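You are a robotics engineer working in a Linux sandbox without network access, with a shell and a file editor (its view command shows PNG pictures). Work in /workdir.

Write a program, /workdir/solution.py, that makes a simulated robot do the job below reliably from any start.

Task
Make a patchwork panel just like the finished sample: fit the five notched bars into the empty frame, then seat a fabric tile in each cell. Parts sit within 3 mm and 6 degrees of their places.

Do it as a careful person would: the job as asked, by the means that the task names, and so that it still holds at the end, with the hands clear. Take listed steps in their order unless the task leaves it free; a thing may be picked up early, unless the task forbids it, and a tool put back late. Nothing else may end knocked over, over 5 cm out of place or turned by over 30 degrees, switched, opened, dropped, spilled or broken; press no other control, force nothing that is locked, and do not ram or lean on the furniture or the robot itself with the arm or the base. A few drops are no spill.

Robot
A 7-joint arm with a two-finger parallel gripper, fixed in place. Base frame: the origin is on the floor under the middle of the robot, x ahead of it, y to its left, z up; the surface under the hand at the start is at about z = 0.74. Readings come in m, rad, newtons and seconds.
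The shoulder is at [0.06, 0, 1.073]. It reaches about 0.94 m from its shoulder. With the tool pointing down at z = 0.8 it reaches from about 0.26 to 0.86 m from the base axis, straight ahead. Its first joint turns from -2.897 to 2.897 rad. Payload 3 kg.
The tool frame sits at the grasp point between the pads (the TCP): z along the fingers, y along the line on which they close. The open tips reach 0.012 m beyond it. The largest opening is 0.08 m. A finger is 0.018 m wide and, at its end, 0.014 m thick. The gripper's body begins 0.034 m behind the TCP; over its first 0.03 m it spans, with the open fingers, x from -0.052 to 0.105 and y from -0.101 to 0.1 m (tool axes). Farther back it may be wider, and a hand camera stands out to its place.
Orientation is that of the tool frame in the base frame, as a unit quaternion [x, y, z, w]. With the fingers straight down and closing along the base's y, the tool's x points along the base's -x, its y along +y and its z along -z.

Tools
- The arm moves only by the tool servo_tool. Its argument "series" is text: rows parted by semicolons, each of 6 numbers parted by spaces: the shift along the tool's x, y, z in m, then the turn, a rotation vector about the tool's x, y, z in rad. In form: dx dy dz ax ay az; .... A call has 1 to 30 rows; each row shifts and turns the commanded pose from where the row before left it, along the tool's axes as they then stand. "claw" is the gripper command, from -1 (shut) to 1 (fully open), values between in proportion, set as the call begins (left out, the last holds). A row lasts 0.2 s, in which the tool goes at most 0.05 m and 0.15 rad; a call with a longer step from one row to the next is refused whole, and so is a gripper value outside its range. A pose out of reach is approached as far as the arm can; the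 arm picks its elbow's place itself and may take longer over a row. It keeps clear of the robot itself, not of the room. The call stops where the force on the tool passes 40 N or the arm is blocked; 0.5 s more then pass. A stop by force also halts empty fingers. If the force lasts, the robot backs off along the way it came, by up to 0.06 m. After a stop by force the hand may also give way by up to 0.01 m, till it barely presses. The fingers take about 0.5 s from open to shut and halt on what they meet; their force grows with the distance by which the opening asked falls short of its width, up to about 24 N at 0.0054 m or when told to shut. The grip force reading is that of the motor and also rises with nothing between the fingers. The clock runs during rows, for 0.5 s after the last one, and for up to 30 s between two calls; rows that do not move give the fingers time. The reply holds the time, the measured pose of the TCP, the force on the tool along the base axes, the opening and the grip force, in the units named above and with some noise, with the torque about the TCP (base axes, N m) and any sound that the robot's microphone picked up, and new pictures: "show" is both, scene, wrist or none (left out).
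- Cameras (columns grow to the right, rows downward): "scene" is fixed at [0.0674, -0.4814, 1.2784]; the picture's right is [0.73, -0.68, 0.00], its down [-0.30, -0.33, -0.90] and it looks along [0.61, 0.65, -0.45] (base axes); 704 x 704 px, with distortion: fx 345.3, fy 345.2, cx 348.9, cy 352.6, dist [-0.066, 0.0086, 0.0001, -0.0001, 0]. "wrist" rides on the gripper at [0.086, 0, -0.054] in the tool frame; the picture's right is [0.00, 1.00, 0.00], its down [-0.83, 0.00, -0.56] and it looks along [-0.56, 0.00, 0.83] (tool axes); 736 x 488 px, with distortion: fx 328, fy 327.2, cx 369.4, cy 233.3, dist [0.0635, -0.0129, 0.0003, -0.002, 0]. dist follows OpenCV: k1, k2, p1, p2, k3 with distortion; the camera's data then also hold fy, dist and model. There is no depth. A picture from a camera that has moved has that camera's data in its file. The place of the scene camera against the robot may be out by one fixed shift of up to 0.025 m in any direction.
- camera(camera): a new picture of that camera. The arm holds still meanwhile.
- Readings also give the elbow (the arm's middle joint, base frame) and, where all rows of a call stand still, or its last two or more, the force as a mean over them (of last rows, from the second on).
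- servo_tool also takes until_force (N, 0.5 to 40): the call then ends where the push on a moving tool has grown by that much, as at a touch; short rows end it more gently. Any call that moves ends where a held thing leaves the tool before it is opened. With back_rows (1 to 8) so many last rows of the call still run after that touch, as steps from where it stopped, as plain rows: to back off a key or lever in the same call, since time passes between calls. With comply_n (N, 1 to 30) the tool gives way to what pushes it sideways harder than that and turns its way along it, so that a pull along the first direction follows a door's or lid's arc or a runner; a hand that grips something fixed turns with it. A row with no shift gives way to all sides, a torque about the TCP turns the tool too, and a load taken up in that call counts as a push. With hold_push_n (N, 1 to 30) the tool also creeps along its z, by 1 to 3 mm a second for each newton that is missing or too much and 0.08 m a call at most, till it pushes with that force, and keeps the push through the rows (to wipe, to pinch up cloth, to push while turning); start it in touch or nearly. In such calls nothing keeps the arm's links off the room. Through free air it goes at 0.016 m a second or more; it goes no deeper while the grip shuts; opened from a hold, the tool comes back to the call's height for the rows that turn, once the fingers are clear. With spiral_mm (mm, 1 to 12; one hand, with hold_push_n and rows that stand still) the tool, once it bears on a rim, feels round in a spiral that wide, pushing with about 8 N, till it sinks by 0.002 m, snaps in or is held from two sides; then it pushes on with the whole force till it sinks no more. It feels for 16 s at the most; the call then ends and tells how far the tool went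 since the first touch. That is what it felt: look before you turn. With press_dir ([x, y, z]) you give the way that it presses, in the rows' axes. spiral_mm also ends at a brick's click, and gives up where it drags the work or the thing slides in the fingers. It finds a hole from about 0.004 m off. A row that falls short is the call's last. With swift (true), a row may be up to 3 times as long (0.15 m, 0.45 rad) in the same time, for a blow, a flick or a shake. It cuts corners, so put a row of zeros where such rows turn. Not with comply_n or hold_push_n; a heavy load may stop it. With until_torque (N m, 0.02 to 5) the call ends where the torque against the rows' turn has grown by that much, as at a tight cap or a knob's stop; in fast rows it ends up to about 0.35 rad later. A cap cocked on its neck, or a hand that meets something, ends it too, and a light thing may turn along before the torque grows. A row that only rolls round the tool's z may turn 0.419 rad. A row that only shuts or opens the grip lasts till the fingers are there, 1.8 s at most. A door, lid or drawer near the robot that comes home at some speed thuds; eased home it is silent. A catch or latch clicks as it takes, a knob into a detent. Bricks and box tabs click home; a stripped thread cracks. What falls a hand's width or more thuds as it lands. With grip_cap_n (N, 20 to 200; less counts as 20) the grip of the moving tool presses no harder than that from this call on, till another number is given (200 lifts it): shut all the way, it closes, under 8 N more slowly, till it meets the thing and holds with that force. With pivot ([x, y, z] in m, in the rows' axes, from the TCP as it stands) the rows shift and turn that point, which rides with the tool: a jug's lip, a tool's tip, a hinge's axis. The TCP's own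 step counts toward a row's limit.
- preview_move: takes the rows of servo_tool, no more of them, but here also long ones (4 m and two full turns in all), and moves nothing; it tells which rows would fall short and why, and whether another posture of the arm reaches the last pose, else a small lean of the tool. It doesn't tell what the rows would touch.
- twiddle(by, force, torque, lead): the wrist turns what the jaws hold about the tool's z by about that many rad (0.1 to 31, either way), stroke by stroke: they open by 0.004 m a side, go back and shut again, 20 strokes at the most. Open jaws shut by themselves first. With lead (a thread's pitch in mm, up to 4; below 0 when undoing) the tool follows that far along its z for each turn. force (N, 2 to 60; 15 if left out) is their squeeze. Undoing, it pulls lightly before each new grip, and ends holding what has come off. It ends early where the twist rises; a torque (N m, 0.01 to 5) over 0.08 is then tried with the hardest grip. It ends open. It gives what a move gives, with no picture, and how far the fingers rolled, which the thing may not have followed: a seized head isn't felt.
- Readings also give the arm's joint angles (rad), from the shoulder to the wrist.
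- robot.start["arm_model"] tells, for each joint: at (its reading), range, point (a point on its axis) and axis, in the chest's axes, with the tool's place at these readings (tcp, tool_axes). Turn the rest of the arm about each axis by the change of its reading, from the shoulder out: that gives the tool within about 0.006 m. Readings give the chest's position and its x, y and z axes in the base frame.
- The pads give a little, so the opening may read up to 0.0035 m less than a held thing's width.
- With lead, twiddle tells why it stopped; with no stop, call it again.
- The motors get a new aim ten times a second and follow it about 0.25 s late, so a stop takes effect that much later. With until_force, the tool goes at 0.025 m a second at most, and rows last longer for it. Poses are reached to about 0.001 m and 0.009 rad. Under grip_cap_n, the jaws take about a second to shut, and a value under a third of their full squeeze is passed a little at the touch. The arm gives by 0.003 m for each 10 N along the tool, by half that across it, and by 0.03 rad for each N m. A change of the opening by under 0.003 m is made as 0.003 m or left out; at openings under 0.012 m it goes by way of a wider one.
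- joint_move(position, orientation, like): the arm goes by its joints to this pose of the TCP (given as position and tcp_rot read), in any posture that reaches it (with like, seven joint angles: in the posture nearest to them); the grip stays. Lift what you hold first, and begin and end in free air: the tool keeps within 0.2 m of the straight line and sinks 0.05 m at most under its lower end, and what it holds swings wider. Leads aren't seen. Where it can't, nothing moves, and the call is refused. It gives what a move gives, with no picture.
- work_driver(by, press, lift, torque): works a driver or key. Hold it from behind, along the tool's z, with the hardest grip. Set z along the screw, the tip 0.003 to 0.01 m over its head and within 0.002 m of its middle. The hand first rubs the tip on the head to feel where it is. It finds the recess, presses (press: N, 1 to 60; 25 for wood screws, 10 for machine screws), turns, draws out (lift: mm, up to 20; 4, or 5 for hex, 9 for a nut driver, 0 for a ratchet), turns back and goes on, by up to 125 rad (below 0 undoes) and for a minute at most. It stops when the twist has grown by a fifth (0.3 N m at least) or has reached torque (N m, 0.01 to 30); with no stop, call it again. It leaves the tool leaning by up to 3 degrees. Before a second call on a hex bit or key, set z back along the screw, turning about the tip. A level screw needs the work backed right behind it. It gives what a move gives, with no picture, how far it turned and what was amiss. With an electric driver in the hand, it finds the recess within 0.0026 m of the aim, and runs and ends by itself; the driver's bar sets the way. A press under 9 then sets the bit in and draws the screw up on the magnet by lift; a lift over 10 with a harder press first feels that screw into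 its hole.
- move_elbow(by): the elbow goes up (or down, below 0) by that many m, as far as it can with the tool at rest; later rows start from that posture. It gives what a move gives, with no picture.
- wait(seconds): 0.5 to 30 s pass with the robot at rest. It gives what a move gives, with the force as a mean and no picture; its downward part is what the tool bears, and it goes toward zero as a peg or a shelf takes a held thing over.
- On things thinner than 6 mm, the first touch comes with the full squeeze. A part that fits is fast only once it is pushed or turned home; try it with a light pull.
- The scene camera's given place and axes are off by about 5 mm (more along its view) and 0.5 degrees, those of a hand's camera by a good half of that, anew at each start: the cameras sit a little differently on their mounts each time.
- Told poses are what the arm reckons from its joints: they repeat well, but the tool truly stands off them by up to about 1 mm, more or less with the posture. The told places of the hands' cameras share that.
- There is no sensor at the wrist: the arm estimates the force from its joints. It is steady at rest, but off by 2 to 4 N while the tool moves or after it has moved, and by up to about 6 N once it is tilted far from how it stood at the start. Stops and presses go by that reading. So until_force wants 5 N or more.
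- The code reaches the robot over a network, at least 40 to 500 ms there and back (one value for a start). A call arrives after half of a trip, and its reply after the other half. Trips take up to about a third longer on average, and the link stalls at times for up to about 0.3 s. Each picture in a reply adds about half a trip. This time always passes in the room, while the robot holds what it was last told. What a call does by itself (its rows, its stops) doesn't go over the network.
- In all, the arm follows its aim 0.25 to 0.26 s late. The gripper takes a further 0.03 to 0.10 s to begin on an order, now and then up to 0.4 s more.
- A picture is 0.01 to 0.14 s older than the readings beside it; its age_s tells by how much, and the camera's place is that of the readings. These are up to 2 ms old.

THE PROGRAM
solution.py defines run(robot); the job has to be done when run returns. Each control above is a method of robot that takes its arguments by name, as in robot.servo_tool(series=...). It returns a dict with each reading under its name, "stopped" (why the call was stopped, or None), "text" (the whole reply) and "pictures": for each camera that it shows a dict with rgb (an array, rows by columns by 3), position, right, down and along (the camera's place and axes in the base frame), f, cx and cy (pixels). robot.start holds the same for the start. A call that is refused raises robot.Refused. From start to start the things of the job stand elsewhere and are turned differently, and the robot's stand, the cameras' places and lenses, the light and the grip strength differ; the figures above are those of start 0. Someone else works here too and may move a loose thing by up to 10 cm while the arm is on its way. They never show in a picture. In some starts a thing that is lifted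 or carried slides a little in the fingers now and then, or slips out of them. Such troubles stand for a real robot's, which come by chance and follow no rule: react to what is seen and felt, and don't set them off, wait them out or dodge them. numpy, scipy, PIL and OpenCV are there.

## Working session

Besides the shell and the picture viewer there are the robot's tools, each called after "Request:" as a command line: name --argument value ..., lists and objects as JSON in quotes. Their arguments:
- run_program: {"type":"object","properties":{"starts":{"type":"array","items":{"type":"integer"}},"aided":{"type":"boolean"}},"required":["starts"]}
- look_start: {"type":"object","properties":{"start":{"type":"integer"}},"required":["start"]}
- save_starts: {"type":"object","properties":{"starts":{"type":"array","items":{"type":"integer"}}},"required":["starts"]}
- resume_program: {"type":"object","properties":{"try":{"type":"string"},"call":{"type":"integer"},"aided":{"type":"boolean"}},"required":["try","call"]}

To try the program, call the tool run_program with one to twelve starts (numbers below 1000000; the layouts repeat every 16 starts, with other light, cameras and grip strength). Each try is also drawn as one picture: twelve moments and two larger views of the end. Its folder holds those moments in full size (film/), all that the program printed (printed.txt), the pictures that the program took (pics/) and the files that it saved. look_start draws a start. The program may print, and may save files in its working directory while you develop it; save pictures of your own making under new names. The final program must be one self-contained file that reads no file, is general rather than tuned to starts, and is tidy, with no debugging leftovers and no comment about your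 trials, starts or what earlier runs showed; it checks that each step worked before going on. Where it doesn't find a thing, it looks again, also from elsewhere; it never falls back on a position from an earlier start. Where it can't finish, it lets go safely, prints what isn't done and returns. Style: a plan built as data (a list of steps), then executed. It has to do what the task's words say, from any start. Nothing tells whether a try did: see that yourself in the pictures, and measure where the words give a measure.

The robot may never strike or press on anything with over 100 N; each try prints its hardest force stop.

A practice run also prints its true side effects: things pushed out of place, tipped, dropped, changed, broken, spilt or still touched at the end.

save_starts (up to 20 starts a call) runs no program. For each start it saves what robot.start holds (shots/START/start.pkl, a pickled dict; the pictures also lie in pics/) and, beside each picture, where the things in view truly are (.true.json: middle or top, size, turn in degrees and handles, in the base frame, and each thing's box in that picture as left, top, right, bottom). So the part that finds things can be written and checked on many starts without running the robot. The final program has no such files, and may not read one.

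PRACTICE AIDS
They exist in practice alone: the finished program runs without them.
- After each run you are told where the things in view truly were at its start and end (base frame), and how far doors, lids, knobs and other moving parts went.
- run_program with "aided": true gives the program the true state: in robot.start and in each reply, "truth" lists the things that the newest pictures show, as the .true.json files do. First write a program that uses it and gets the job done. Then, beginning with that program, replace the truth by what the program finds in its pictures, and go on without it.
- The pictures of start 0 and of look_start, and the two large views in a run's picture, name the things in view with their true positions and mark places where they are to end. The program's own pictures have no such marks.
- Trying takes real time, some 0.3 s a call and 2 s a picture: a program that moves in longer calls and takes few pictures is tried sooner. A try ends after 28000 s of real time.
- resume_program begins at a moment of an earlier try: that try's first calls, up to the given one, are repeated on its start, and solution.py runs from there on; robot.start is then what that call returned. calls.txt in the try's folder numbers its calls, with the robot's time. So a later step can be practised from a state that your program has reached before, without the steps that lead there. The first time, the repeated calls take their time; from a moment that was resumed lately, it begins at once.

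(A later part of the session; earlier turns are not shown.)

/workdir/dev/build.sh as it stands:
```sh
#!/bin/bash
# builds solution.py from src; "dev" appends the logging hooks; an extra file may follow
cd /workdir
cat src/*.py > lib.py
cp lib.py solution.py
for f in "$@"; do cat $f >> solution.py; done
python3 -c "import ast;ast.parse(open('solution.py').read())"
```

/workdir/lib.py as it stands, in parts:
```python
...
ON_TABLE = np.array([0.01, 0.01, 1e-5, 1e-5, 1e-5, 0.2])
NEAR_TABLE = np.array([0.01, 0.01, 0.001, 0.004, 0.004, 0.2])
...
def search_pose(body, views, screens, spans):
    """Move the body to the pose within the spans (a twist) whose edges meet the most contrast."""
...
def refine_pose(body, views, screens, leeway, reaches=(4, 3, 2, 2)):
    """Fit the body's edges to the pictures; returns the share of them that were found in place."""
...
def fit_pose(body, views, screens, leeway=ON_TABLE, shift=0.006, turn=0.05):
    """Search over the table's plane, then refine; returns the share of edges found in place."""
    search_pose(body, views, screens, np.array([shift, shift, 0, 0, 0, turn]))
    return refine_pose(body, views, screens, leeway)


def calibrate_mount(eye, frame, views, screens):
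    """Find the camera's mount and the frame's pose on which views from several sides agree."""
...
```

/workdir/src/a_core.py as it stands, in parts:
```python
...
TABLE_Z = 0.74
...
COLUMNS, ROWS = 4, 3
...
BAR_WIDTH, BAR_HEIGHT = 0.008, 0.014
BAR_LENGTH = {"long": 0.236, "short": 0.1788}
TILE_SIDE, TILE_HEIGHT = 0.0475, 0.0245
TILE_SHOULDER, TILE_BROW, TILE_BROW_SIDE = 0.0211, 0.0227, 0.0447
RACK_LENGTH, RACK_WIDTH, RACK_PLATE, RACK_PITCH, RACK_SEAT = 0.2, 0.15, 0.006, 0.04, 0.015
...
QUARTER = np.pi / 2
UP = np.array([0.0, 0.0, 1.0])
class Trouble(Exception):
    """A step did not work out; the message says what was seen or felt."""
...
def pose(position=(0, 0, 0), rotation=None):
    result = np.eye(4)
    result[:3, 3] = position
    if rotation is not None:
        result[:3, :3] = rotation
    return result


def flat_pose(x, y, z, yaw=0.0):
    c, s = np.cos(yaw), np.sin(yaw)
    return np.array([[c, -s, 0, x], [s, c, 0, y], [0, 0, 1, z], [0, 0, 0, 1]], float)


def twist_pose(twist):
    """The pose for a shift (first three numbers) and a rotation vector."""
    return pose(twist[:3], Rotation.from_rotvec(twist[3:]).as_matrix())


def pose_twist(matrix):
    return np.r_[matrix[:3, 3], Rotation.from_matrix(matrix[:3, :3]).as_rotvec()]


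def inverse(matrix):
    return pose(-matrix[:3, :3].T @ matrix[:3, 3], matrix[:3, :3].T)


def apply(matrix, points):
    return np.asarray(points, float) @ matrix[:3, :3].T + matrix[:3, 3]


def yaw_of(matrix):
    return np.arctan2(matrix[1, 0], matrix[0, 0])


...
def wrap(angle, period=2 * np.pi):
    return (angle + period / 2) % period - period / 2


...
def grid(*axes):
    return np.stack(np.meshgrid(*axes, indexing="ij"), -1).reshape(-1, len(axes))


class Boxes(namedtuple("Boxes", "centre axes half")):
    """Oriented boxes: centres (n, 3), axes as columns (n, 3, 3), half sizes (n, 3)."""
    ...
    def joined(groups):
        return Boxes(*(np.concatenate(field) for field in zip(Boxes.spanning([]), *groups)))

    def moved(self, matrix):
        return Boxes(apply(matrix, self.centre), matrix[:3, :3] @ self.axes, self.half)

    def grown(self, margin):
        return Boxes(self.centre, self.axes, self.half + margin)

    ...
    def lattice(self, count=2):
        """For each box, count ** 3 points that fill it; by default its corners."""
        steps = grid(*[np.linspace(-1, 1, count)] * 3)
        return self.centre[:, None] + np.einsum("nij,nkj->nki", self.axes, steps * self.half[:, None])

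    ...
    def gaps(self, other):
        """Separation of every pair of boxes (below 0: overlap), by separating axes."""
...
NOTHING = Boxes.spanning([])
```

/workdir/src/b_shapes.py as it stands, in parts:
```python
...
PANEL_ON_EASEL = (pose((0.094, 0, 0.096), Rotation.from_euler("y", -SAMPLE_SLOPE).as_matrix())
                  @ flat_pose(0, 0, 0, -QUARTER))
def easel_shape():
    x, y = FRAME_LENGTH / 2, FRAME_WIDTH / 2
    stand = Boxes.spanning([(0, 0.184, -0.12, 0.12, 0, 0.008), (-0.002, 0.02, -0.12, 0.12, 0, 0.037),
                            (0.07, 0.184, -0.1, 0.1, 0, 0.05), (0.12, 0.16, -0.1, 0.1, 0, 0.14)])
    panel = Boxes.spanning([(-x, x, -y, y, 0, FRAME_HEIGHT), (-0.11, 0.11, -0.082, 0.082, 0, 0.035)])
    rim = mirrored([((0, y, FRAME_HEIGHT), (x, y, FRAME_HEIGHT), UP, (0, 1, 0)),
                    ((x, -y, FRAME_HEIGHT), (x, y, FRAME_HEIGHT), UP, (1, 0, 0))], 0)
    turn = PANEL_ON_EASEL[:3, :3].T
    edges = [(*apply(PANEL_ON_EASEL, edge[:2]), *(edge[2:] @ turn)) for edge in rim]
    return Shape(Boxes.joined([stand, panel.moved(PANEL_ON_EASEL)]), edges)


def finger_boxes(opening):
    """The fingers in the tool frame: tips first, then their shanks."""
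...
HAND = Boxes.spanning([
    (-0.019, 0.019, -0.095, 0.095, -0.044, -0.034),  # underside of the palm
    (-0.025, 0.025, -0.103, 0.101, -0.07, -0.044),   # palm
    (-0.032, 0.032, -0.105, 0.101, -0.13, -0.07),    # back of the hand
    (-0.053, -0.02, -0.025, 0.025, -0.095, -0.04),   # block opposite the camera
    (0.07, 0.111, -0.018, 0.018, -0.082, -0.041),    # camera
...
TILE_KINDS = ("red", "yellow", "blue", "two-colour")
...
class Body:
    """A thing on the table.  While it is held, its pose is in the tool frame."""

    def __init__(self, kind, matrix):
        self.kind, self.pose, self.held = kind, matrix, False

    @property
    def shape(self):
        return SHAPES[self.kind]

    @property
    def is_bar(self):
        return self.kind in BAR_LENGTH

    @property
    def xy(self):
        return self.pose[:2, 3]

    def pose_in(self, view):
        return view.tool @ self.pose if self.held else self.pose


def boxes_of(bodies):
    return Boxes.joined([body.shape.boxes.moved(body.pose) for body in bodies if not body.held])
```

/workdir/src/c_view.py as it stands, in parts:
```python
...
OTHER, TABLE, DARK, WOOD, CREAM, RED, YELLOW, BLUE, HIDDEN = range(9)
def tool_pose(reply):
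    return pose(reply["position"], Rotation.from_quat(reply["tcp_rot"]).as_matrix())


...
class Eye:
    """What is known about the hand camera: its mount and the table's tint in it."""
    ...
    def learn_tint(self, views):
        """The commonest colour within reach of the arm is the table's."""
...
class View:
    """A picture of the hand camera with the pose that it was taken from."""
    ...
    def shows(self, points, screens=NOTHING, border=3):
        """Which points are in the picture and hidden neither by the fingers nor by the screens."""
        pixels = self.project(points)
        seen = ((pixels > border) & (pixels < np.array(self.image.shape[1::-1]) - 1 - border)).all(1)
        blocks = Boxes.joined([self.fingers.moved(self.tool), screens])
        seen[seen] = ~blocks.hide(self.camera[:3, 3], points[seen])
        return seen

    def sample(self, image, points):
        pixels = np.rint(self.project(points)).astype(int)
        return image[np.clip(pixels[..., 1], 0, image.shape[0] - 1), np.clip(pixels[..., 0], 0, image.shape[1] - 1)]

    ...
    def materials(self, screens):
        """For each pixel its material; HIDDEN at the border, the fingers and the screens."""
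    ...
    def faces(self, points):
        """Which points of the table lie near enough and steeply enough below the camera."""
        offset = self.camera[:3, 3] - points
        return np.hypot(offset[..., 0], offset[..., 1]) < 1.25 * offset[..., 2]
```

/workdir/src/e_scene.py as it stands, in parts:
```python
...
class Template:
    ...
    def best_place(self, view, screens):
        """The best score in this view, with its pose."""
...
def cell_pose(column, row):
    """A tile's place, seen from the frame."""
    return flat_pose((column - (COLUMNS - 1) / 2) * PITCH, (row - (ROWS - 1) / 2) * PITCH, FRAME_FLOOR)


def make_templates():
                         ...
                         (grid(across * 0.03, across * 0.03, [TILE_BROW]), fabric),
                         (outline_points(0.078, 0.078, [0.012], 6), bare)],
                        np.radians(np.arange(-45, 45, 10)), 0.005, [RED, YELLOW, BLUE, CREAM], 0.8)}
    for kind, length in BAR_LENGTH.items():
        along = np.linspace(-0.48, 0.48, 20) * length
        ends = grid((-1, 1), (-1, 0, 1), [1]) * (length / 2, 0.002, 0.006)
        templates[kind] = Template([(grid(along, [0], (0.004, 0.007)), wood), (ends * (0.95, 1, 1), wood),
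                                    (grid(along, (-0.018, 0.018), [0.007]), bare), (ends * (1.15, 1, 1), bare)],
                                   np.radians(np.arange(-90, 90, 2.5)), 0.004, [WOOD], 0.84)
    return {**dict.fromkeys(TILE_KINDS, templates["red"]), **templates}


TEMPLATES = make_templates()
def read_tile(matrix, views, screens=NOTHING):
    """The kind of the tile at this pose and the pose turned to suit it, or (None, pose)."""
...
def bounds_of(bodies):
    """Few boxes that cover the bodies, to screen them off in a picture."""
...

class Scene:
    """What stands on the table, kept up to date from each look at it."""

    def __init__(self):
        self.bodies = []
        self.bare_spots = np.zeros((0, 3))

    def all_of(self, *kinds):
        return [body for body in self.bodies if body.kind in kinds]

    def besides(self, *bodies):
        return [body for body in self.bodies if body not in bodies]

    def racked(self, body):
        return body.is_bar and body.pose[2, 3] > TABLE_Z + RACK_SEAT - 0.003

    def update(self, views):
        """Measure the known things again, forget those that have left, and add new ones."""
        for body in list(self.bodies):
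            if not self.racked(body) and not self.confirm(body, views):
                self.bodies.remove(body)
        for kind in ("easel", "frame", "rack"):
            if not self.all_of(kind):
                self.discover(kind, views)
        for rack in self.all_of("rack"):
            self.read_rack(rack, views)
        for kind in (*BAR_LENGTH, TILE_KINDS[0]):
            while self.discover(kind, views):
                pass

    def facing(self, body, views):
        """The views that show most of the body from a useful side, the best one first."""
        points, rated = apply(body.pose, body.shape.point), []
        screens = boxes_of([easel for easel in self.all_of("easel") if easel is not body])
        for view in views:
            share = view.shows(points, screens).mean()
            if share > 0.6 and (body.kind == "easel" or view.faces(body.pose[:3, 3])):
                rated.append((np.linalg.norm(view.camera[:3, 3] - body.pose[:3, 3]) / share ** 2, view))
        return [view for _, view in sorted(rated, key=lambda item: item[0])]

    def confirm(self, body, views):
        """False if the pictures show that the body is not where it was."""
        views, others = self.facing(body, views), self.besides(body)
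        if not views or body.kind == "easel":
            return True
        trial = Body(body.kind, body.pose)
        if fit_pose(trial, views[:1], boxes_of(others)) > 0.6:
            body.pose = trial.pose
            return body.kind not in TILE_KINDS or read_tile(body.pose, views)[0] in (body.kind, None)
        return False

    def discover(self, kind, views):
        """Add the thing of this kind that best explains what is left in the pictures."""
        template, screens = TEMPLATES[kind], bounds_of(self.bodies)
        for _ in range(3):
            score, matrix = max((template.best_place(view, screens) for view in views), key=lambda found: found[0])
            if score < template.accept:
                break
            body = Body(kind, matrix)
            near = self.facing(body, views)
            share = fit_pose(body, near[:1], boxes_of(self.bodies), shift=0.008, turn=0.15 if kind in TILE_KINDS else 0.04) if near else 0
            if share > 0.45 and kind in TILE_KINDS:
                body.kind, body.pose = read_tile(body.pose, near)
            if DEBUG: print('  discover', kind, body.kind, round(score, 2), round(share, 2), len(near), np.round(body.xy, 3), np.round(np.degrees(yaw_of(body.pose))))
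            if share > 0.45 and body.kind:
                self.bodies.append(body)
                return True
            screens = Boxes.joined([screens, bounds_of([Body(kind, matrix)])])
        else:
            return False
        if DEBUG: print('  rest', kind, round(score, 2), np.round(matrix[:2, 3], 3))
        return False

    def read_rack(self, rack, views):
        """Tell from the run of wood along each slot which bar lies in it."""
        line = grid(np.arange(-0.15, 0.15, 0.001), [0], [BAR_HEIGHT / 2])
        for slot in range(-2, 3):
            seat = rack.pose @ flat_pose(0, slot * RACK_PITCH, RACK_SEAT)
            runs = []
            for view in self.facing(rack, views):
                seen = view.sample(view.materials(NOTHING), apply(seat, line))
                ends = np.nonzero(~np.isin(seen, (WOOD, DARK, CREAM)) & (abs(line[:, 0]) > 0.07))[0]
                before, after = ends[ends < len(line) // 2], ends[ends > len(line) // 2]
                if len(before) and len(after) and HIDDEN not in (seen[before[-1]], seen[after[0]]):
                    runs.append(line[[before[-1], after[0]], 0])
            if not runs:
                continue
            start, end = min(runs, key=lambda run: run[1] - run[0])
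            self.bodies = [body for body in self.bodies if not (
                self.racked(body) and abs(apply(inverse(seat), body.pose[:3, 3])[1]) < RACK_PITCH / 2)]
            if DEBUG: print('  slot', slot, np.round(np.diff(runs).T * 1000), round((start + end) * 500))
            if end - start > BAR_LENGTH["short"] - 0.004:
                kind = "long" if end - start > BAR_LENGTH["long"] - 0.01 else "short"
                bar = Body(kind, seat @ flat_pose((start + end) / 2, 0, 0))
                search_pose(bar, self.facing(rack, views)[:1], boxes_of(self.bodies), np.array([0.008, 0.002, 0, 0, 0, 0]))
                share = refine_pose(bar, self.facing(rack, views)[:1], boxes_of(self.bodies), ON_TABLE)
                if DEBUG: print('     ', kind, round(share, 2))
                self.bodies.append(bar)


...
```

```bash
cd /workdir && cat > src/f_arm.py <<'E'
# ----------------------------------------------------------------------- arm

SHOULDER = np.array([0.06, 0.0, 1.073])
ARM_SPAN, WRIST_LENGTH, WRIST_OFFSET = 0.7194, 0.207, 0.088
TURN_RANGE = np.radians([-105, 198])
DOWN = pose(rotation=np.diag([-1.0, 1.0, -1.0]))
FAST, STEADY, SLOW = (0.045, 0.14), (0.015, 0.05), (0.004, 0.02)
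FULL_OPENING = 0.08


def hand_pose(position, yaw, lean=0.0, roll=0.0):
    """Fingers down and the camera looking toward yaw; a lean tips the fingers to the camera's side."""
    return pose(position, Rotation.from_euler("ZYX", [yaw, lean, roll]).as_matrix()) @ DOWN


def to_polar(tool):
    """Radius, bearing, height, turn against the bearing, lean and roll."""
    x, y = tool[:2, 3] - SHOULDER[:2]
    yaw, lean, roll = Rotation.from_matrix((tool @ DOWN)[:3, :3]).as_euler("ZYX")
    bearing, middle = np.arctan2(y, x), TURN_RANGE.mean()
    return np.array([np.hypot(x, y), bearing, tool[2, 3], wrap(yaw - bearing - middle) + middle, lean, roll])


def from_polar(polar):
    radius, bearing, z, turn, lean, roll = polar
    return hand_pose((SHOULDER[0] + radius * np.cos(bearing), radius * np.sin(bearing), z), bearing + turn, lean, roll)


def raised(matrix, height):
    return pose((0, 0, height)) @ matrix


def spare_reach(tool):
    """How much farther the arm could stretch with the hand turned like this."""
    wrist, along = tool[:3, 3] - WRIST_LENGTH * tool[:3, 2] - SHOULDER, tool[:3, 2]
    return ARM_SPAN - np.hypot(wrist @ along, np.linalg.norm(np.cross(wrist, along)) - WRIST_OFFSET)


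def reachable(tool, spare=0.004):
    radius, _, _, turn, _, _ = to_polar(tool)
    return spare_reach(tool) > spare and radius > 0.2 and TURN_RANGE[0] < turn < TURN_RANGE[1]


def hand_boxes(opening):
    return Boxes.joined([finger_boxes(opening), HAND.grown(0.004)])


def clearance(tools, carried, obstacles):
    """The least gap between what rides on the tool and the obstacles or the table."""
    boxes = Boxes.joined([carried.moved(tool) for tool in tools])
    return min(boxes.lattice()[..., 2].min() - TABLE_Z, boxes.gaps(obstacles).min(initial=1))


class Arm:
    """Moves the tool through poses in the base frame and keeps the latest readings."""

    def __init__(self, robot):
        self.robot, self.reply = robot, robot.start
        self.aim = self.tool
        self.opening = self.width

    @property
    def tool(self):
        return tool_pose(self.reply)

    @property
    def width(self):
        return self.reply["gripper_width"]

    def servo(self, rows, **options):
        series = "; ".join(" ".join(f"{number:.6f}" for number in row) for row in rows)
        self.reply = self.robot.servo_tool(series=series, **options)
        return self.reply["stopped"] or "out of reach" in self.reply["text"]

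    def follow(self, goals, pace=FAST, rest=0, **options):
        """Go straight from pose to pose; returns False if the move was cut short."""
        poses = [self.aim]
        for goal in goals:
            start, step = poses[-1], pose_twist(inverse(poses[-1]) @ goal)
            count = int(np.ceil(max(np.linalg.norm(step[:3]) / pace[0], np.linalg.norm(step[3:]) / pace[1], 1e-9)))
            poses += [start @ twist_pose(step * (k + 1) / count) for k in range(count)]
        rows = [pose_twist(inverse(a) @ b) for a, b in zip(poses, poses[1:])] + [np.zeros(6)] * rest
        for first in range(0, len(rows), 30):
            if self.servo(rows[first:first + 30], **options):
                self.aim = self.tool
                return False
        self.aim = poses[-1]
        return True

    def move(self, *goals, pace=FAST, **options):
        if not self.follow(goals, pace, **options):
            raise Trouble(f"the arm was stopped: {self.reply['stopped'] or 'out of reach'}")

    def settle(self, goal, shift=0.0007, turn=0.008):
        """Trim the aim until the measured pose is near the goal."""
        for _ in range(3):
            error = pose_twist(inverse(self.tool) @ goal)
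            if np.linalg.norm(error[:3]) < shift and np.linalg.norm(error[3:]) < turn:
                break
            self.move(self.aim @ twist_pose(error), pace=STEADY, rest=1)

    def set_opening(self, opening):
        self.opening = opening
        self.servo([np.zeros(6)] * 2, claw=2 * opening / FULL_OPENING - 1)

    def travel(self, goal, carried, obstacles):
        """Rise, cross above everything in the way, and come down on the goal."""
        start, end = to_polar(self.aim), to_polar(goal)
        for lift, radius in itertools.product((0, 0.02, 0.05, 0.1, 0.17, 0.24), (0.9, 0.74, 0.62)):
            corners = np.array([start, start, end, end])
            corners[:, 2] = max(start[2], end[2], min(start[2], end[2]) + lift)
            corners[1:3, 0] = np.minimum(corners[1:3, 0], radius)
            route = []
            for a, b in zip(corners, corners[1:]):
                change = abs(b - a)
                count = np.ceil(max(np.hypot(change[0], change[1] * max(a[0], b[0])) / 0.04,
                                    (abs((b - a)[1] + (b - a)[3]) + change[4] + change[5]) / 0.13))
                route += [from_polar(polar) for polar in np.linspace(a, b, int(count), endpoint=False)]
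            route.append(from_polar(corners[-1]))
            if min(map(spare_reach, route)) > 0.001 and clearance(route, carried, obstacles) > 0.015:
                self.move(*route, goal, rest=1)
                if abs(self.reply["joint angles"][2]) > 0.5:
                    self.reply = self.robot.move_elbow(by=0.3)
                    self.aim = self.tool
                return
        raise Trouble("no free way there")


E
cat > dev/hook.py <<'E'


# ---- development logging (not part of the final program)
import pickle as _pickle, traceback as _tb
_run = run
class _Logged:
    def __init__(s, robot):
        s._r = robot; s.start = robot.start; s.Refused = robot.Refused; s.log = [("start", {}, robot.start)]
    def __getattr__(s, name):
        def call(**k):
            try: r = getattr(s._r, name)(**k)
            except s._r.Refused as e:
                s.log.append((name, k, {"refused": str(e)})); raise
            s.log.append((name, k, r)); return r
        return call
def run(robot):
    global LOG
    logged = _Logged(robot); LOG = logged.log
    try: _run(logged)
    except Exception: print(_tb.format_exc())
    finally: _pickle.dump(logged.log, open("log.pkl", "wb"))
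E
python3 - <<'E'
s=open('/workdir/src/e_scene.py').read()
a=s.index('class Scene:')
s=s[:a]+'''class Scene:
    """What stands on the table, kept up to date from each look at it."""

    def __init__(self):
        self.bodies = []

    def all_of(self, *kinds):
        return [body for body in self.bodies if body.kind in kinds]

    def besides(self, *bodies):
        return [body for body in self.bodies if body not in bodies]

    def update(self, views):
        """Measure the known things again, forget those that have left, and add new ones."""
        for body in list(self.bodies):
            if body.seat is None and not body.held and not self.confirm(body, views):
                self.bodies.remove(body)
        for kind in ("easel", "frame", "rack"):
            if not self.all_of(kind):
                self.discover(kind, views)
        for frame in self.all_of("frame"):
            self.set_frame(frame.pose)
        for rack in self.all_of("rack"):
            for slot in range(-2, 3):
                self.read_slot(rack, slot, views)
        for kind in (*BAR_LENGTH, TILE_KINDS[0]):
            while self.discover(kind, views):
                pass

    def set_frame(self, matrix):
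        """Move the frame, with the parts in it, to this pose; it looks the same from both ends."""
        placed = [body for body in self.bodies if body.seat is not None]
        if placed and abs(wrap(yaw_of(matrix @ placed[0].seat) - yaw_of(placed[0].pose))) > QUARTER:
            matrix = matrix @ flat_pose(0, 0, 0, np.pi)
        self.all_of("frame")[0].pose = matrix
        for body in placed:
            body.pose = matrix @ body.seat

    def facing(self, body, views):
        """The views that show much of the body from a useful side, the best one first."""
        points, rated = apply(body.pose, body.shape.point), []
        screens = boxes_of([easel for easel in self.all_of("easel") if easel is not body])
        for view in views:
            share = view.shows(points, screens).mean()
            if share > 0.6 and (body.kind == "easel" or view.faces(body.pose[:3, 3])):
                rated.append((np.linalg.norm(view.camera[:3, 3] - body.pose[:3, 3]) / share ** 2, view))
        return [view for _, view in sorted(rated, key=lambda item: item[0])]

    def confirm(self, body, views):
        """Measure the body again; False if the pictures show that it is not where it was."""
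        views = self.facing(body, views)[:1]
        if not views or body.kind == "easel":
            return True
        trial = Body(body.kind, body.pose)
        share = fit_pose(trial, views, boxes_of(self.besides(body)), NEAR_TABLE if body.is_bar else ON_TABLE, shift=0.005)
        if DEBUG: print('  confirm', body.kind, np.round(body.xy, 3), round(share, 2), np.round(1000 * (trial.xy - body.xy), 1))
        if share < 0.5 or (body.kind in TILE_KINDS and read_tile(trial.pose, views)[0] != body.kind):
            return False
        body.pose, body.last_view = trial.pose, views[0]
        return True

    def discover(self, kind, views):
        """Add the thing of this kind that best explains what is left in the pictures."""
        template, screens = TEMPLATES[kind], bounds_of(self.besides(*(body for body in self.bodies if body.held)))
        accept = 0.92 if len(self.all_of(kind)) >= BAR_COUNT.get(kind, np.inf) else template.accept
        for _ in range(3):
            score, matrix = max((template.best_place(view, screens) for view in views), key=lambda found: found[0])
            if score < accept:
                break
            body, others = Body(kind, matrix), boxes_of(self.bodies)
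            near, share = self.facing(body, views), 0.0
            if near and kind == "easel":
                search_pose(body, near[:1], others, np.array([0.05, 0.012, 0, 0, 0, 0.08]))
            if near:
                share = fit_pose(body, near[:1], others, NEAR_TABLE if body.is_bar else ON_TABLE,
                                 shift=0.008, turn=0.15 if kind in TILE_KINDS else 0.04)
            if share > 0.5 and kind in TILE_KINDS:
                body.kind, body.pose = read_tile(body.pose, near[:2])
            if DEBUG: print('  discover', kind, body.kind, round(score, 2), round(share, 2), len(near), np.round(body.xy, 3), np.round(np.degrees(yaw_of(body.pose))))
            if share > 0.5 and body.kind:
                body.last_view = near[0]
                self.bodies.append(body)
                return True
            screens = Boxes.joined([screens, bounds_of([Body(kind, matrix)])])
        return False

    def read_slot(self, rack, slot, views):
        """Tell from how far wood runs along a slot of the rack whether a new bar lies in it."""
        seat, views = rack.pose @ flat_pose(0, slot * RACK_PITCH, RACK_SEAT), self.facing(rack, views)
        if any(body.is_bar and not body.held and np.linalg.norm(body.xy - seat[:2, 3]) < RACK_PITCH / 2 for body in self.bodies):
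            return
        outward, ends = np.arange(0.07, 0.15, 0.001), {}
        for view, side in itertools.product(views, (-1, 1)):
            seen = view.sample(view.materials(NOTHING), apply(seat, grid(side * outward, [0], [BAR_HEIGHT / 2])))
            beyond = np.argmax(~np.isin(seen, (WOOD, DARK, CREAM)))
            if seen[beyond] in (TABLE, OTHER):
                ends[side] = min(ends.get(side, 1), outward[beyond])
        length = 2 * np.mean(list(ends.values())) if ends else 0
        if DEBUG: print('  slot', slot, ends)
        if length > BAR_LENGTH["short"] - 0.004:
            bar = Body("long" if length > BAR_LENGTH["long"] - 0.01 else "short", seat)
            views, others = self.facing(bar, views)[:1], boxes_of(self.bodies)
            if views:
                search_pose(bar, views, others, np.array([0.015, 0.002, 0, 0, 0, 0]))
                share = refine_pose(bar, views, others, ON_TABLE)
                if DEBUG: print('     ', bar.kind, round(share, 2))
                if share > 0.5:
                    bar.last_view = views[0]
                    self.bodies.append(bar)


DEBUG = False


'''
s=s.replace("0.004, [WOOD], 0.84)","0.004, [WOOD], 0.8)")
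open('/workdir/src/e_scene.py','w').write(s)
s=open('/workdir/src/b_shapes.py').read()
s=s.replace('''    """A thing on the table.  While it is held, its pose is in the tool frame."""

    def __init__(self, kind, matrix):
        self.kind, self.pose, self.held = kind, matrix, False
''','''    """A thing on the table.  While it is held, its pose is in the tool frame."""

    def __init__(self, kind, matrix):
        self.kind, self.pose, self.held = kind, matrix, False
        self.seat = None       # its pose in the frame, once it is fitted
        self.last_view = None  # the view in which it was last measured
''')
s=s.replace('''    edges = [(*apply(PANEL_ON_EASEL, edge[:2]), *(edge[2:] @ turn)) for edge in rim]
''','''    edges = [(*apply(PANEL_ON_EASEL, edge[:2]), *(edge[2:] @ turn)) for edge in rim]
    edges.append(((0, -0.12, 0), (0, 0.12, 0), (-1, 0, 0), -UP))
''')
s=s.replace("(0, 0.184, -0.12, 0.12, 0, 0.008), (-0.002, 0.02,","(0, 0.184, -0.12, 0.12, 0, 0.008), (0, 0.02,")
open('/workdir/src/b_shapes.py','w').write(s)
s=open('/workdir/src/a_core.py').read()
s=s.replace('''BAR_LENGTH = {"long": 0.236, "short": 0.1788}
''','''BAR_LENGTH = {"long": 0.236, "short": 0.1788}
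BAR_COUNT = {"long": ROWS - 1, "short": COLUMNS - 1}
''')
open('/workdir/src/a_core.py','w').write(s)
E
cat > src/g_work.py <<'E'
# ---------------------------------------------------------------------- work

# Poses that show the sample and the whole table: radius, bearing, height, turn, lean.
SURVEY = [(0.47, 38, 1.01, 0, 26), (0.47, 2, 1.01, 0, 26), (0.55, 2, 1.07, 0, -22), (0.47, -34, 1.01, 0, 26),
          (0.67, -32, 1.01, 180, 30), (0.67, -10, 1.01, 180, 30), (0.67, 14, 1.01, 180, 30), (0.67, 38, 1.01, 180, 30)]


class Worker:
    """The eye, the arm and what they know of the table."""

    def __init__(self, robot):
        self.robot, self.arm, self.eye, self.scene = robot, Arm(robot), Eye(robot.start), Scene()
        self.held = None

    @property
    def frame(self):
        frames = self.scene.all_of("frame")
        if not frames:
            raise Trouble("the frame is not where it was")
        return frames[0]

    def carried(self):
        load = [self.held.shape.boxes.moved(self.held.pose)] if self.held else []
        return Boxes.joined([hand_boxes(self.arm.width), *load])

    def travel(self, goal):
        self.arm.travel(goal, self.carried(), boxes_of(self.scene.bodies))

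    def picture(self):
        self.arm.reply = self.robot.camera(camera="wrist")
        return View(self.arm.reply, self.eye)

    def survey(self):
        views = []
        for radius, bearing, z, turn, lean in SURVEY:
            self.travel(from_polar([radius, np.radians(bearing), z, np.radians(turn), np.radians(lean), 0]))
            views.append(self.picture())
        return views

    def lookouts(self, point, height):
        """Free poses from which the camera, this far above the point, looks down on it."""
        obstacles = boxes_of(self.scene.bodies)
        for yaw, lean in itertools.product(np.radians(np.arange(0, 360, 30)), np.radians([15, 30])):
            tool = hand_pose(point, yaw, lean)
            camera = tool @ self.eye.mount
            sight = camera[:3, :3] @ (0, -0.1, 1)
            tool[:3, 3] += point + sight * height / sight[2] - camera[:3, 3]
            if reachable(tool, 0.02) and clearance([tool], self.carried(), obstacles) > 0.02:
                yield tool

    def effort(self, tool):
        change = to_polar(tool) - to_polar(self.arm.aim)
        return abs(change[1] + change[3]) + np.linalg.norm(tool[:3, 3] - self.arm.aim[:3, 3]) / 0.3

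    def calibrate(self, views):
        """Look at the frame from all round, to learn how the camera sits on the hand."""
        tools = sorted(self.lookouts(self.frame.pose[:3, 3], 0.19), key=lambda tool: -to_polar(tool)[3])
        views = self.scene.facing(self.frame, views)
        for index in np.linspace(0, len(tools) - 1, min(4, len(tools))).round().astype(int):
            self.travel(tools[index])
            views.append(self.picture())
        calibrate_mount(self.eye, self.frame, views, boxes_of(self.scene.besides(self.frame)))
        return views

    def prepare(self):
        """Find everything and read the sample; returns {(column, row): (kind, place in the frame)}."""
        views = self.survey()
        self.eye.learn_tint(views)
        for kind in ("easel", "frame"):
            if not self.scene.discover(kind, views):
                raise Trouble(f"the {kind} was not found")
        views = list(dict.fromkeys(views + self.calibrate(views)))
        self.scene.bodies.clear()
        self.scene.update(views)
        easel = self.scene.all_of("easel")[0]
        panel, pattern = easel.pose @ PANEL_ON_EASEL, {}
        for cell in itertools.product(range(COLUMNS), range(ROWS)):
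            kind, matrix = read_tile(panel @ cell_pose(*cell), self.scene.facing(easel, views)[:1])
            pattern[cell] = kind, inverse(panel) @ matrix
        return pattern


E
cat > /tmp/x.py <<'E'
def run(robot):
    from collections import Counter
    w=Worker(robot); p=w.prepare()
    c=Counter(b.kind for b in w.scene.bodies); want=Counter({'easel':1,'frame':1,'rack':1,'long':2,'short':3,'red':4,'yellow':2,'blue':2,'two-colour':4})
    print(dict(c-want),dict(want-c),''.join(str(k)[0] if k!='two-colour' else str(round(yaw_of(m)/QUARTER)%4) for k,m in p.values()),np.round(1000*pose_twist(inverse(w.eye.told_mount)@w.eye.mount),1),w.arm.reply['clock'])
E
dev/build.sh /tmp/x.py dev/hook.py
```

```text
(no output)
```

Request:
run_program --starts '[19,25,22]'

```text
start 19: the program ran to its end; ended at 4 s after 2 calls; force stops 0; side effects: none; picture: runs/008_start19/film.png
truly, at the start (base frame, m): empty panel frame middle [0.663, 0.109, 0.752], turned 0.0 degrees; long lattice bar middle [0.725, 0.366, 0.762], turned -85.0 degrees; long lattice bar middle [0.768, 0.379, 0.747], turned 104.0 degrees; short lattice bar middle [0.645, 0.36, 0.762], turned -85.0 degrees; short lattice bar middle [0.605, 0.357, 0.762], turned -85.0 degrees; short lattice bar middle [0.566, 0.354, 0.762], turned -85.0 degrees; red fabric tile middle [0.668, -0.099, 0.752], turned 33.0 degrees; two-colour fabric tile middle [0.469, -0.072, 0.752], turned 47.0 degrees; two-colour fabric tile middle [0.721, -0.179, 0.752], turned 161.0 degrees; red fabric tile middle [0.836, -0.221, 0.752], turned -159.0 degrees; yellow fabric tile middle [0.476, 0.196, 0.752], turned -105.0 degrees; blue fabric tile middle [0.799, -0.377, 0.752], turned 4.0 degrees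; blue fabric tile middle [0.52, 0.526, 0.752], turned -24.0 degrees; yellow fabric tile middle [0.737, -0.29, 0.752], turned 174.0 degrees; red fabric tile middle [0.445, -0.247, 0.752], turned 70.0 degrees; two-colour fabric tile middle [0.555, -0.059, 0.752], turned -134.0 degrees
truly, at the end (base frame, m): empty panel frame middle [0.663, 0.109, 0.752], turned 0.0 degrees; long lattice bar middle [0.725, 0.366, 0.762], turned -85.0 degrees; long lattice bar middle [0.768, 0.379, 0.747], turned 104.0 degrees; short lattice bar middle [0.645, 0.36, 0.762], turned -85.0 degrees; short lattice bar middle [0.605, 0.357, 0.762], turned -85.0 degrees; short lattice bar middle [0.566, 0.354, 0.762], turned -85.0 degrees; red fabric tile middle [0.668, -0.099, 0.752], turned 33.0 degrees; two-colour fabric tile middle [0.469, -0.072, 0.752], turned 47.0 degrees; two-colour fabric tile middle [0.721, -0.179, 0.752], turned 161.0 degrees; red fabric tile middle [0.836, -0.221, 0.752], turned -159.0 degrees; yellow fabric tile middle [0.476, 0.196, 0.752], turned -105.0 degrees; blue fabric tile middle [0.799, -0.377, 0.752], turned 4.0 degrees; blue fabric tile middle [0.52, 0.526, 0.752], turned -24.0 degrees; yellow fabric tile middle [0.737, -0.29, 0.752], turned 174.0 degrees; red fabric tile middle [0.445, -0.247, 0.752], turned 70.0 degrees; two-colour fabric tile middle [0.555, -0.059, 0.752], turned -134.0 degrees
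Traceback (most recent call last):
  File "solution.py", line 1010, in run
    try: _run(logged)
         ~~~~^^^^^^^^
  File "solution.py", line 989, in run
    w=Worker(robot); p=w.prepare()
                       ~~~~~~~~~^^
  File "solution.py", line 971, in prepare
    views = self.survey()
  File "solution.py", line 941, in survey
    views.append(self.picture())
                 ~~~~~~~~~~~~^^
  File "solution.py", line 935, in picture
    return View(self.arm.reply, self.eye)
  File "solution.py", line 363, in __init__
    self.fingers = Boxes.joined([finger_boxes(reply["gripper_width"]), HAND.chosen([0])]).grown(0.0015)
                                              ~~~~~^^^^^^^^^^^^^^^^^
KeyError: 'gripper_width'

start 25: the program ran to its end; ended at 6 s after 3 calls; force stops 0; side effects: none; picture: runs/008_start25/film.png
truly, at the start (base frame, m): empty panel frame middle [0.681, -0.055, 0.752], turned -7.0 degrees; long lattice bar middle [0.834, 0.212, 0.762], turned -97.0 degrees; long lattice bar middle [0.899, 0.249, 0.747], turned -88.0 degrees; short lattice bar middle [0.755, 0.221, 0.762], turned -97.0 degrees; short lattice bar middle [0.715, 0.226, 0.762], turned -97.0 degrees; short lattice bar middle [0.676, 0.231, 0.762], turned -97.0 degrees; red fabric tile middle [0.809, -0.253, 0.752], turned -141.0 degrees; two-colour fabric tile middle [0.713, -0.232, 0.752], turned 110.0 degrees; two-colour fabric tile middle [0.426, -0.387, 0.752], turned 135.0 degrees; red fabric tile middle [0.436, -0.162, 0.752], turned -69.0 degrees; yellow fabric tile middle [0.595, 0.375, 0.752], turned 140.0 degrees; blue fabric tile middle [0.475, -0.086, 0.752], turned 0.0 degrees; blue fabric tile middle [0.34, 0.209, 0.752], turned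 -155.0 degrees; yellow fabric tile middle [0.659, -0.368, 0.752], turned -17.0 degrees; red fabric tile middle [0.754, -0.363, 0.752], turned -79.0 degrees; two-colour fabric tile middle [0.622, -0.255, 0.752], turned -119.0 degrees
truly, at the end (base frame, m): empty panel frame middle [0.681, -0.055, 0.752], turned -7.0 degrees; long lattice bar middle [0.834, 0.212, 0.762], turned -97.0 degrees; long lattice bar middle [0.899, 0.249, 0.747], turned -88.0 degrees; short lattice bar middle [0.755, 0.221, 0.762], turned -97.0 degrees; short lattice bar middle [0.715, 0.226, 0.762], turned -97.0 degrees; short lattice bar middle [0.676, 0.231, 0.762], turned -97.0 degrees; red fabric tile middle [0.436, -0.162, 0.752], turned -69.0 degrees; yellow fabric tile middle [0.595, 0.375, 0.752], turned 140.0 degrees; blue fabric tile middle [0.475, -0.086, 0.752], turned 0.0 degrees; blue fabric tile middle [0.34, 0.209, 0.752], turned -155.0 degrees; red fabric tile middle [0.488, -0.004, 0.752], turned -19.0 degrees; lattice bar rest middle [0.755, 0.221, 0.75], turned -97.0 degrees
Traceback (most recent call last):
  File "solution.py", line 1010, in run
    try: _run(logged)
         ~~~~^^^^^^^^
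  File "solution.py", line 989, in run
    w=Worker(robot); p=w.prepare()
                       ~~~~~~~~~^^
  File "solution.py", line 971, in prepare
    views = self.survey()
  File "solution.py", line 941, in survey
    views.append(self.picture())
                 ~~~~~~~~~~~~^^
  File "solution.py", line 935, in picture
    return View(self.arm.reply, self.eye)
  File "solution.py", line 363, in __init__
    self.fingers = Boxes.joined([finger_boxes(reply["gripper_width"]), HAND.chosen([0])]).grown(0.0015)
                                              ~~~~~^^^^^^^^^^^^^^^^^
KeyError: 'gripper_width'

start 22: the program ran to its end; ended at 3 s after 2 calls; force stops 0; side effects: none; picture: runs/008_start22/film.png
truly, at the start (base frame, m): empty panel frame middle [0.566, 0.033, 0.752], turned 176.0 degrees; long lattice bar middle [0.859, 0.367, 0.747], turned -74.0 degrees; long lattice bar middle [0.758, 0.367, 0.762], turned -104.0 degrees; short lattice bar middle [0.719, 0.377, 0.762], turned -104.0 degrees; short lattice bar middle [0.68, 0.386, 0.762], turned -104.0 degrees; short lattice bar middle [0.642, 0.396, 0.762], turned -104.0 degrees; red fabric tile middle [0.487, -0.261, 0.752], turned -138.0 degrees; two-colour fabric tile middle [0.661, -0.142, 0.752], turned -81.0 degrees; two-colour fabric tile middle [0.573, -0.326, 0.752], turned -147.0 degrees; red fabric tile middle [0.671, -0.382, 0.752], turned -2.0 degrees; yellow fabric tile middle [0.77, 0.085, 0.752], turned -123.0 degrees; blue fabric tile middle [0.846, -0.208, 0.752], turned -7.0 degrees; blue fabric tile middle [0.68, 0.542, 0.752], turned 25.0 degrees; yellow fabric tile middle [0.7, -0.298, 0.752], turned -95.0 degrees; red fabric tile middle [0.504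, -0.15, 0.752], turned -98.0 degrees; two-colour fabric tile middle [0.682, -0.216, 0.752], turned -68.0 degrees
truly, at the end (base frame, m): empty panel frame middle [0.566, 0.033, 0.752], turned 176.0 degrees; long lattice bar middle [0.859, 0.367, 0.747], turned -74.0 degrees; long lattice bar middle [0.758, 0.367, 0.762], turned -104.0 degrees; short lattice bar middle [0.719, 0.377, 0.762], turned -104.0 degrees; short lattice bar middle [0.68, 0.386, 0.762], turned -104.0 degrees; short lattice bar middle [0.642, 0.396, 0.762], turned -104.0 degrees; red fabric tile middle [0.487, -0.261, 0.752], turned -138.0 degrees; two-colour fabric tile middle [0.661, -0.142, 0.752], turned -81.0 degrees; two-colour fabric tile middle [0.573, -0.326, 0.752], turned -147.0 degrees; red fabric tile middle [0.671, -0.382, 0.752], turned -2.0 degrees; yellow fabric tile middle [0.77, 0.085, 0.752], turned -123.0 degrees; blue fabric tile middle [0.846, -0.208, 0.752], turned -7.0 degrees; blue fabric tile middle [0.68, 0.542, 0.752], turned 25.0 degrees; yellow fabric tile middle [0.7, -0.298, 0.752], turned -95.0 degrees; red fabric tile middle [0.504, -0.15, 0.752], turned -98.0 degrees; two-colour fabric tile middle [0.682, -0.216, 0.752], turned -68.0 degrees
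Traceback (most recent call last):
  File "solution.py", line 1010, in run
    try: _run(logged)
         ~~~~^^^^^^^^
  File "solution.py", line 989, in run
    w=Worker(robot); p=w.prepare()
                       ~~~~~~~~~^^
  File "solution.py", line 971, in prepare
    views = self.survey()
  File "solution.py", line 941, in survey
    views.append(self.picture())
                 ~~~~~~~~~~~~^^
  File "solution.py", line 935, in picture
    return View(self.arm.reply, self.eye)
  File "solution.py", line 363, in __init__
    self.fingers = Boxes.joined([finger_boxes(reply["gripper_width"]), HAND.chosen([0])]).grown(0.0015)
                                              ~~~~~^^^^^^^^^^^^^^^^^
KeyError: 'gripper_width'
```

```bash
cd /workdir && python3 - <<'E'
s=open('src/g_work.py').read()
s=s.replace('''        self.arm.reply = self.robot.camera(camera="wrist")
''','''        self.arm.servo([np.zeros(6)], show="wrist")
''')
open('src/g_work.py','w').write(s)
E
dev/build.sh /tmp/x.py dev/hook.py
cat > dev/replay.py <<'E'
# python3 dev/replay.py RUNFOLDER [debug]: feeds the logged replies to solution.py; stops where the calls differ
import sys,pickle,importlib.util,numpy as np
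class Diverged(BaseException): pass
class Replay:
    class Refused(Exception): pass
    def __init__(s,run,strict=True): s.log=pickle.load(open(f'/workdir/runs/{run}/log.pkl','rb')); s.start=s.log[0][2]; s.i=0; s.strict=strict
    def __getattr__(s,name):
        def call(**k):
            s.i+=1
            if s.i>=len(s.log): raise Diverged('end of log')
            n,kk,r=s.log[s.i]
            if n!=name or (s.strict and set(k)!=set(kk)): raise Diverged(f'call {s.i}: {name} {list(k)} vs {n} {list(kk)}')
            if 'refused' in r: raise s.Refused(r['refused'])
            return r
        return call
def load(path='/workdir/solution.py'):
    sp=importlib.util.spec_from_file_location('sol',path); m=importlib.util.module_from_spec(sp); sp.loader.exec_module(m); return m
if __name__=='__main__':
    m=load(); m.DEBUG=len(sys.argv)>2; r=Replay(sys.argv[1]); m.LOG=r
    try: getattr(m,'_run',m.run)(r)
    except Diverged as e: print('DIVERGED',e)
E
```

```text
(no output)
```

Request:
run_program --starts '[19,25,22]'

```text
start 19: the program ran to its end; ended at 60 s after 25 calls; force stops 0; side effects: none; picture: runs/009_start19/film.png
truly, at the start (base frame, m): empty panel frame middle [0.663, 0.109, 0.752], turned 0.0 degrees; long lattice bar middle [0.725, 0.366, 0.762], turned -85.0 degrees; long lattice bar middle [0.768, 0.379, 0.747], turned 104.0 degrees; short lattice bar middle [0.645, 0.36, 0.762], turned -85.0 degrees; short lattice bar middle [0.605, 0.357, 0.762], turned -85.0 degrees; short lattice bar middle [0.566, 0.354, 0.762], turned -85.0 degrees; red fabric tile middle [0.668, -0.099, 0.752], turned 33.0 degrees; two-colour fabric tile middle [0.469, -0.072, 0.752], turned 47.0 degrees; two-colour fabric tile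 middle [0.721, -0.179, 0.752], turned 161.0 degrees; red fabric tile middle [0.836, -0.221, 0.752], turned -159.0 degrees; yellow fabric tile middle [0.476, 0.196, 0.752], turned -105.0 degrees; blue fabric tile middle [0.799, -0.377, 0.752], turned 4.0 degrees; blue fabric tile middle [0.52, 0.526, 0.752], turned -24.0 degrees; yellow fabric tile middle [0.737, -0.29, 0.752], turned 174.0 degrees; red fabric tile middle [0.445, -0.247, 0.752], turned 70.0 degrees; two-colour fabric tile middle [0.555, -0.059, 0.752], turned -134.0 degrees
truly, at the end (base frame, m): empty panel frame middle [0.663, 0.109, 0.752], turned 0.0 degrees; long lattice bar middle [0.725, 0.366, 0.762], turned -85.0 degrees; long lattice bar middle [0.768, 0.379, 0.747], turned 104.0 degrees; short lattice bar middle [0.645, 0.36, 0.762], turned -85.0 degrees; short lattice bar middle [0.605, 0.357, 0.762], turned -85.0 degrees; short lattice bar middle [0.566, 0.354, 0.762], turned -85.0 degrees; red fabric tile middle [0.668, -0.099, 0.752], turned 33.0 degrees; two-colour fabric tile middle [0.469, -0.072, 0.752], turned 47.0 degrees; two-colour fabric tile middle [0.721, -0.179, 0.752], turned 161.0 degrees; red fabric tile middle [0.836, -0.221, 0.752], turned -159.0 degrees; yellow fabric tile middle [0.476, 0.196, 0.752], turned -105.0 degrees; blue fabric tile middle [0.799, -0.377, 0.752], turned 4.0 degrees; blue fabric tile middle [0.52, 0.526, 0.752], turned -24.0 degrees; yellow fabric tile middle [0.737, -0.29, 0.752], turned 174.0 degrees; red fabric tile middle [0.445, -0.247, 0.752], turned 70.0 degrees; two-colour fabric tile middle [0.555, -0.059, 0.752], turned -134.0 degrees
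{} {} ryr0b31b2ryr [-0.1  1.2 -1.6 -2.6 -0.7  5.1] 59.3

start 25: the program ran to its end; ended at 65 s after 28 calls; force stops 0; side effects: none; picture: runs/009_start25/film.png
truly, at the start (base frame, m): empty panel frame middle [0.681, -0.055, 0.752], turned -7.0 degrees; long lattice bar middle [0.834, 0.212, 0.762], turned -97.0 degrees; long lattice bar middle [0.899, 0.249, 0.747], turned -88.0 degrees; short lattice bar middle [0.755, 0.221, 0.762], turned -97.0 degrees; short lattice bar middle [0.715, 0.226, 0.762], turned -97.0 degrees; short lattice bar middle [0.676, 0.231, 0.762], turned -97.0 degrees; red fabric tile middle [0.809, -0.253, 0.752], turned -141.0 degrees; two-colour fabric tile middle [0.713, -0.232, 0.752], turned 110.0 degrees; two-colour fabric tile middle [0.426, -0.387, 0.752], turned 135.0 degrees; red fabric tile middle [0.436, -0.162, 0.752], turned -69.0 degrees; yellow fabric tile middle [0.595, 0.375, 0.752], turned 140.0 degrees; blue fabric tile middle [0.475, -0.086, 0.752], turned 0.0 degrees; blue fabric tile middle [0.34, 0.209, 0.752], turned -155.0 degrees; yellow fabric tile middle [0.659, -0.368, 0.752], turned -17.0 degrees; red fabric tile middle [0.754, -0.363, 0.752], turned -79.0 degrees; two-colour fabric tile middle [0.622, -0.255, 0.752], turned -119.0 degrees
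truly, at the end (base frame, m): empty panel frame middle [0.681, -0.055, 0.752], turned -7.0 degrees; long lattice bar middle [0.834, 0.212, 0.762], turned -97.0 degrees; long lattice bar middle [0.899, 0.249, 0.747], turned -88.0 degrees; short lattice bar middle [0.755, 0.221, 0.762], turned -97.0 degrees; short lattice bar middle [0.715, 0.226, 0.762], turned -97.0 degrees; short lattice bar middle [0.676, 0.231, 0.762], turned -97.0 degrees; red fabric tile middle [0.809, -0.253, 0.752], turned -141.0 degrees; two-colour fabric tile middle [0.713, -0.232, 0.752], turned 110.0 degrees; two-colour fabric tile middle [0.426, -0.387, 0.752], turned 135.0 degrees; red fabric tile middle [0.436, -0.162, 0.752], turned -69.0 degrees; yellow fabric tile middle [0.595, 0.375, 0.752], turned 140.0 degrees; blue fabric tile middle [0.475, -0.086, 0.752], turned 0.0 degrees; blue fabric tile middle [0.34, 0.209, 0.752], turned -155.0 degrees; yellow fabric tile middle [0.659, -0.368, 0.752], turned -17.0 degrees; two-colour fabric tile middle [0.622, -0.255, 0.752], turned -119.0 degrees; two-colour fabric tile middle [0.659, -0.482, 0.752], turned 155.0 degrees
{} {} ryr0b31b2ryN [ 3.8  2.  -8.5  0.1  1.3  8.7] 65.0

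start 22: the program ran to its end; ended at 55 s after 26 calls; force stops 0; side effects: none; picture: runs/009_start22/film.png
truly, at the start (base frame, m): empty panel frame middle [0.566, 0.033, 0.752], turned 176.0 degrees; long lattice bar middle [0.859, 0.367, 0.747], turned -74.0 degrees; long lattice bar middle [0.758, 0.367, 0.762], turned -104.0 degrees; short lattice bar middle [0.719, 0.377, 0.762], turned -104.0 degrees; short lattice bar middle [0.68, 0.386, 0.762], turned -104.0 degrees; short lattice bar middle [0.642, 0.396, 0.762], turned -104.0 degrees; red fabric tile middle [0.487, -0.261, 0.752], turned -138.0 degrees; two-colour fabric tile middle [0.661, -0.142, 0.752], turned -81.0 degrees; two-colour fabric tile middle [0.573, -0.326, 0.752], turned -147.0 degrees; red fabric tile middle [0.671, -0.382, 0.752], turned -2.0 degrees; yellow fabric tile middle [0.77, 0.085, 0.752], turned -123.0 degrees; blue fabric tile middle [0.846, -0.208, 0.752], turned -7.0 degrees; blue fabric tile middle [0.68, 0.542, 0.752], turned 25.0 degrees; yellow fabric tile middle [0.7, -0.298, 0.752], turned -95.0 degrees; red fabric tile middle [0.504, -0.15, 0.752], turned -98.0 degrees; two-colour fabric tile middle [0.682, -0.216, 0.752], turned -68.0 degrees
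truly, at the end (base frame, m): empty panel frame middle [0.566, 0.033, 0.752], turned 176.0 degrees; short lattice bar middle [0.68, 0.386, 0.762], turned -104.0 degrees; short lattice bar middle [0.642, 0.396, 0.762], turned -104.0 degrees; red fabric tile middle [0.487, -0.261, 0.752], turned -138.0 degrees; two-colour fabric tile middle [0.661, -0.142, 0.752], turned -81.0 degrees; two-colour fabric tile middle [0.573, -0.326, 0.752], turned -147.0 degrees; red fabric tile middle [0.671, -0.382, 0.752], turned -2.0 degrees; yellow fabric tile middle [0.77, 0.085, 0.752], turned -123.0 degrees; blue fabric tile middle [0.846, -0.208, 0.752], turned -7.0 degrees; blue fabric tile middle [0.68, 0.542, 0.752], turned 25.0 degrees; yellow fabric tile middle [0.7, -0.298, 0.752], turned -95.0 degrees; red fabric tile middle [0.504, -0.15, 0.752], turned -98.0 degrees; two-colour fabric tile middle [0.682, -0.216, 0.752], turned -68.0 degrees; two-colour fabric tile middle [0.758, -0.101, 0.752], turned 12.0 degrees; finished sample middle [0.981, -0.022, 0.838], turned -95.0 degrees; lattice bar rest middle [0.719, 0.377, 0.75], turned -104.0 degrees
{} {} ryr0b31b2ryr [ 0.7  1.2 -1.5 -1.3 -2.   5.8] 54.8
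```

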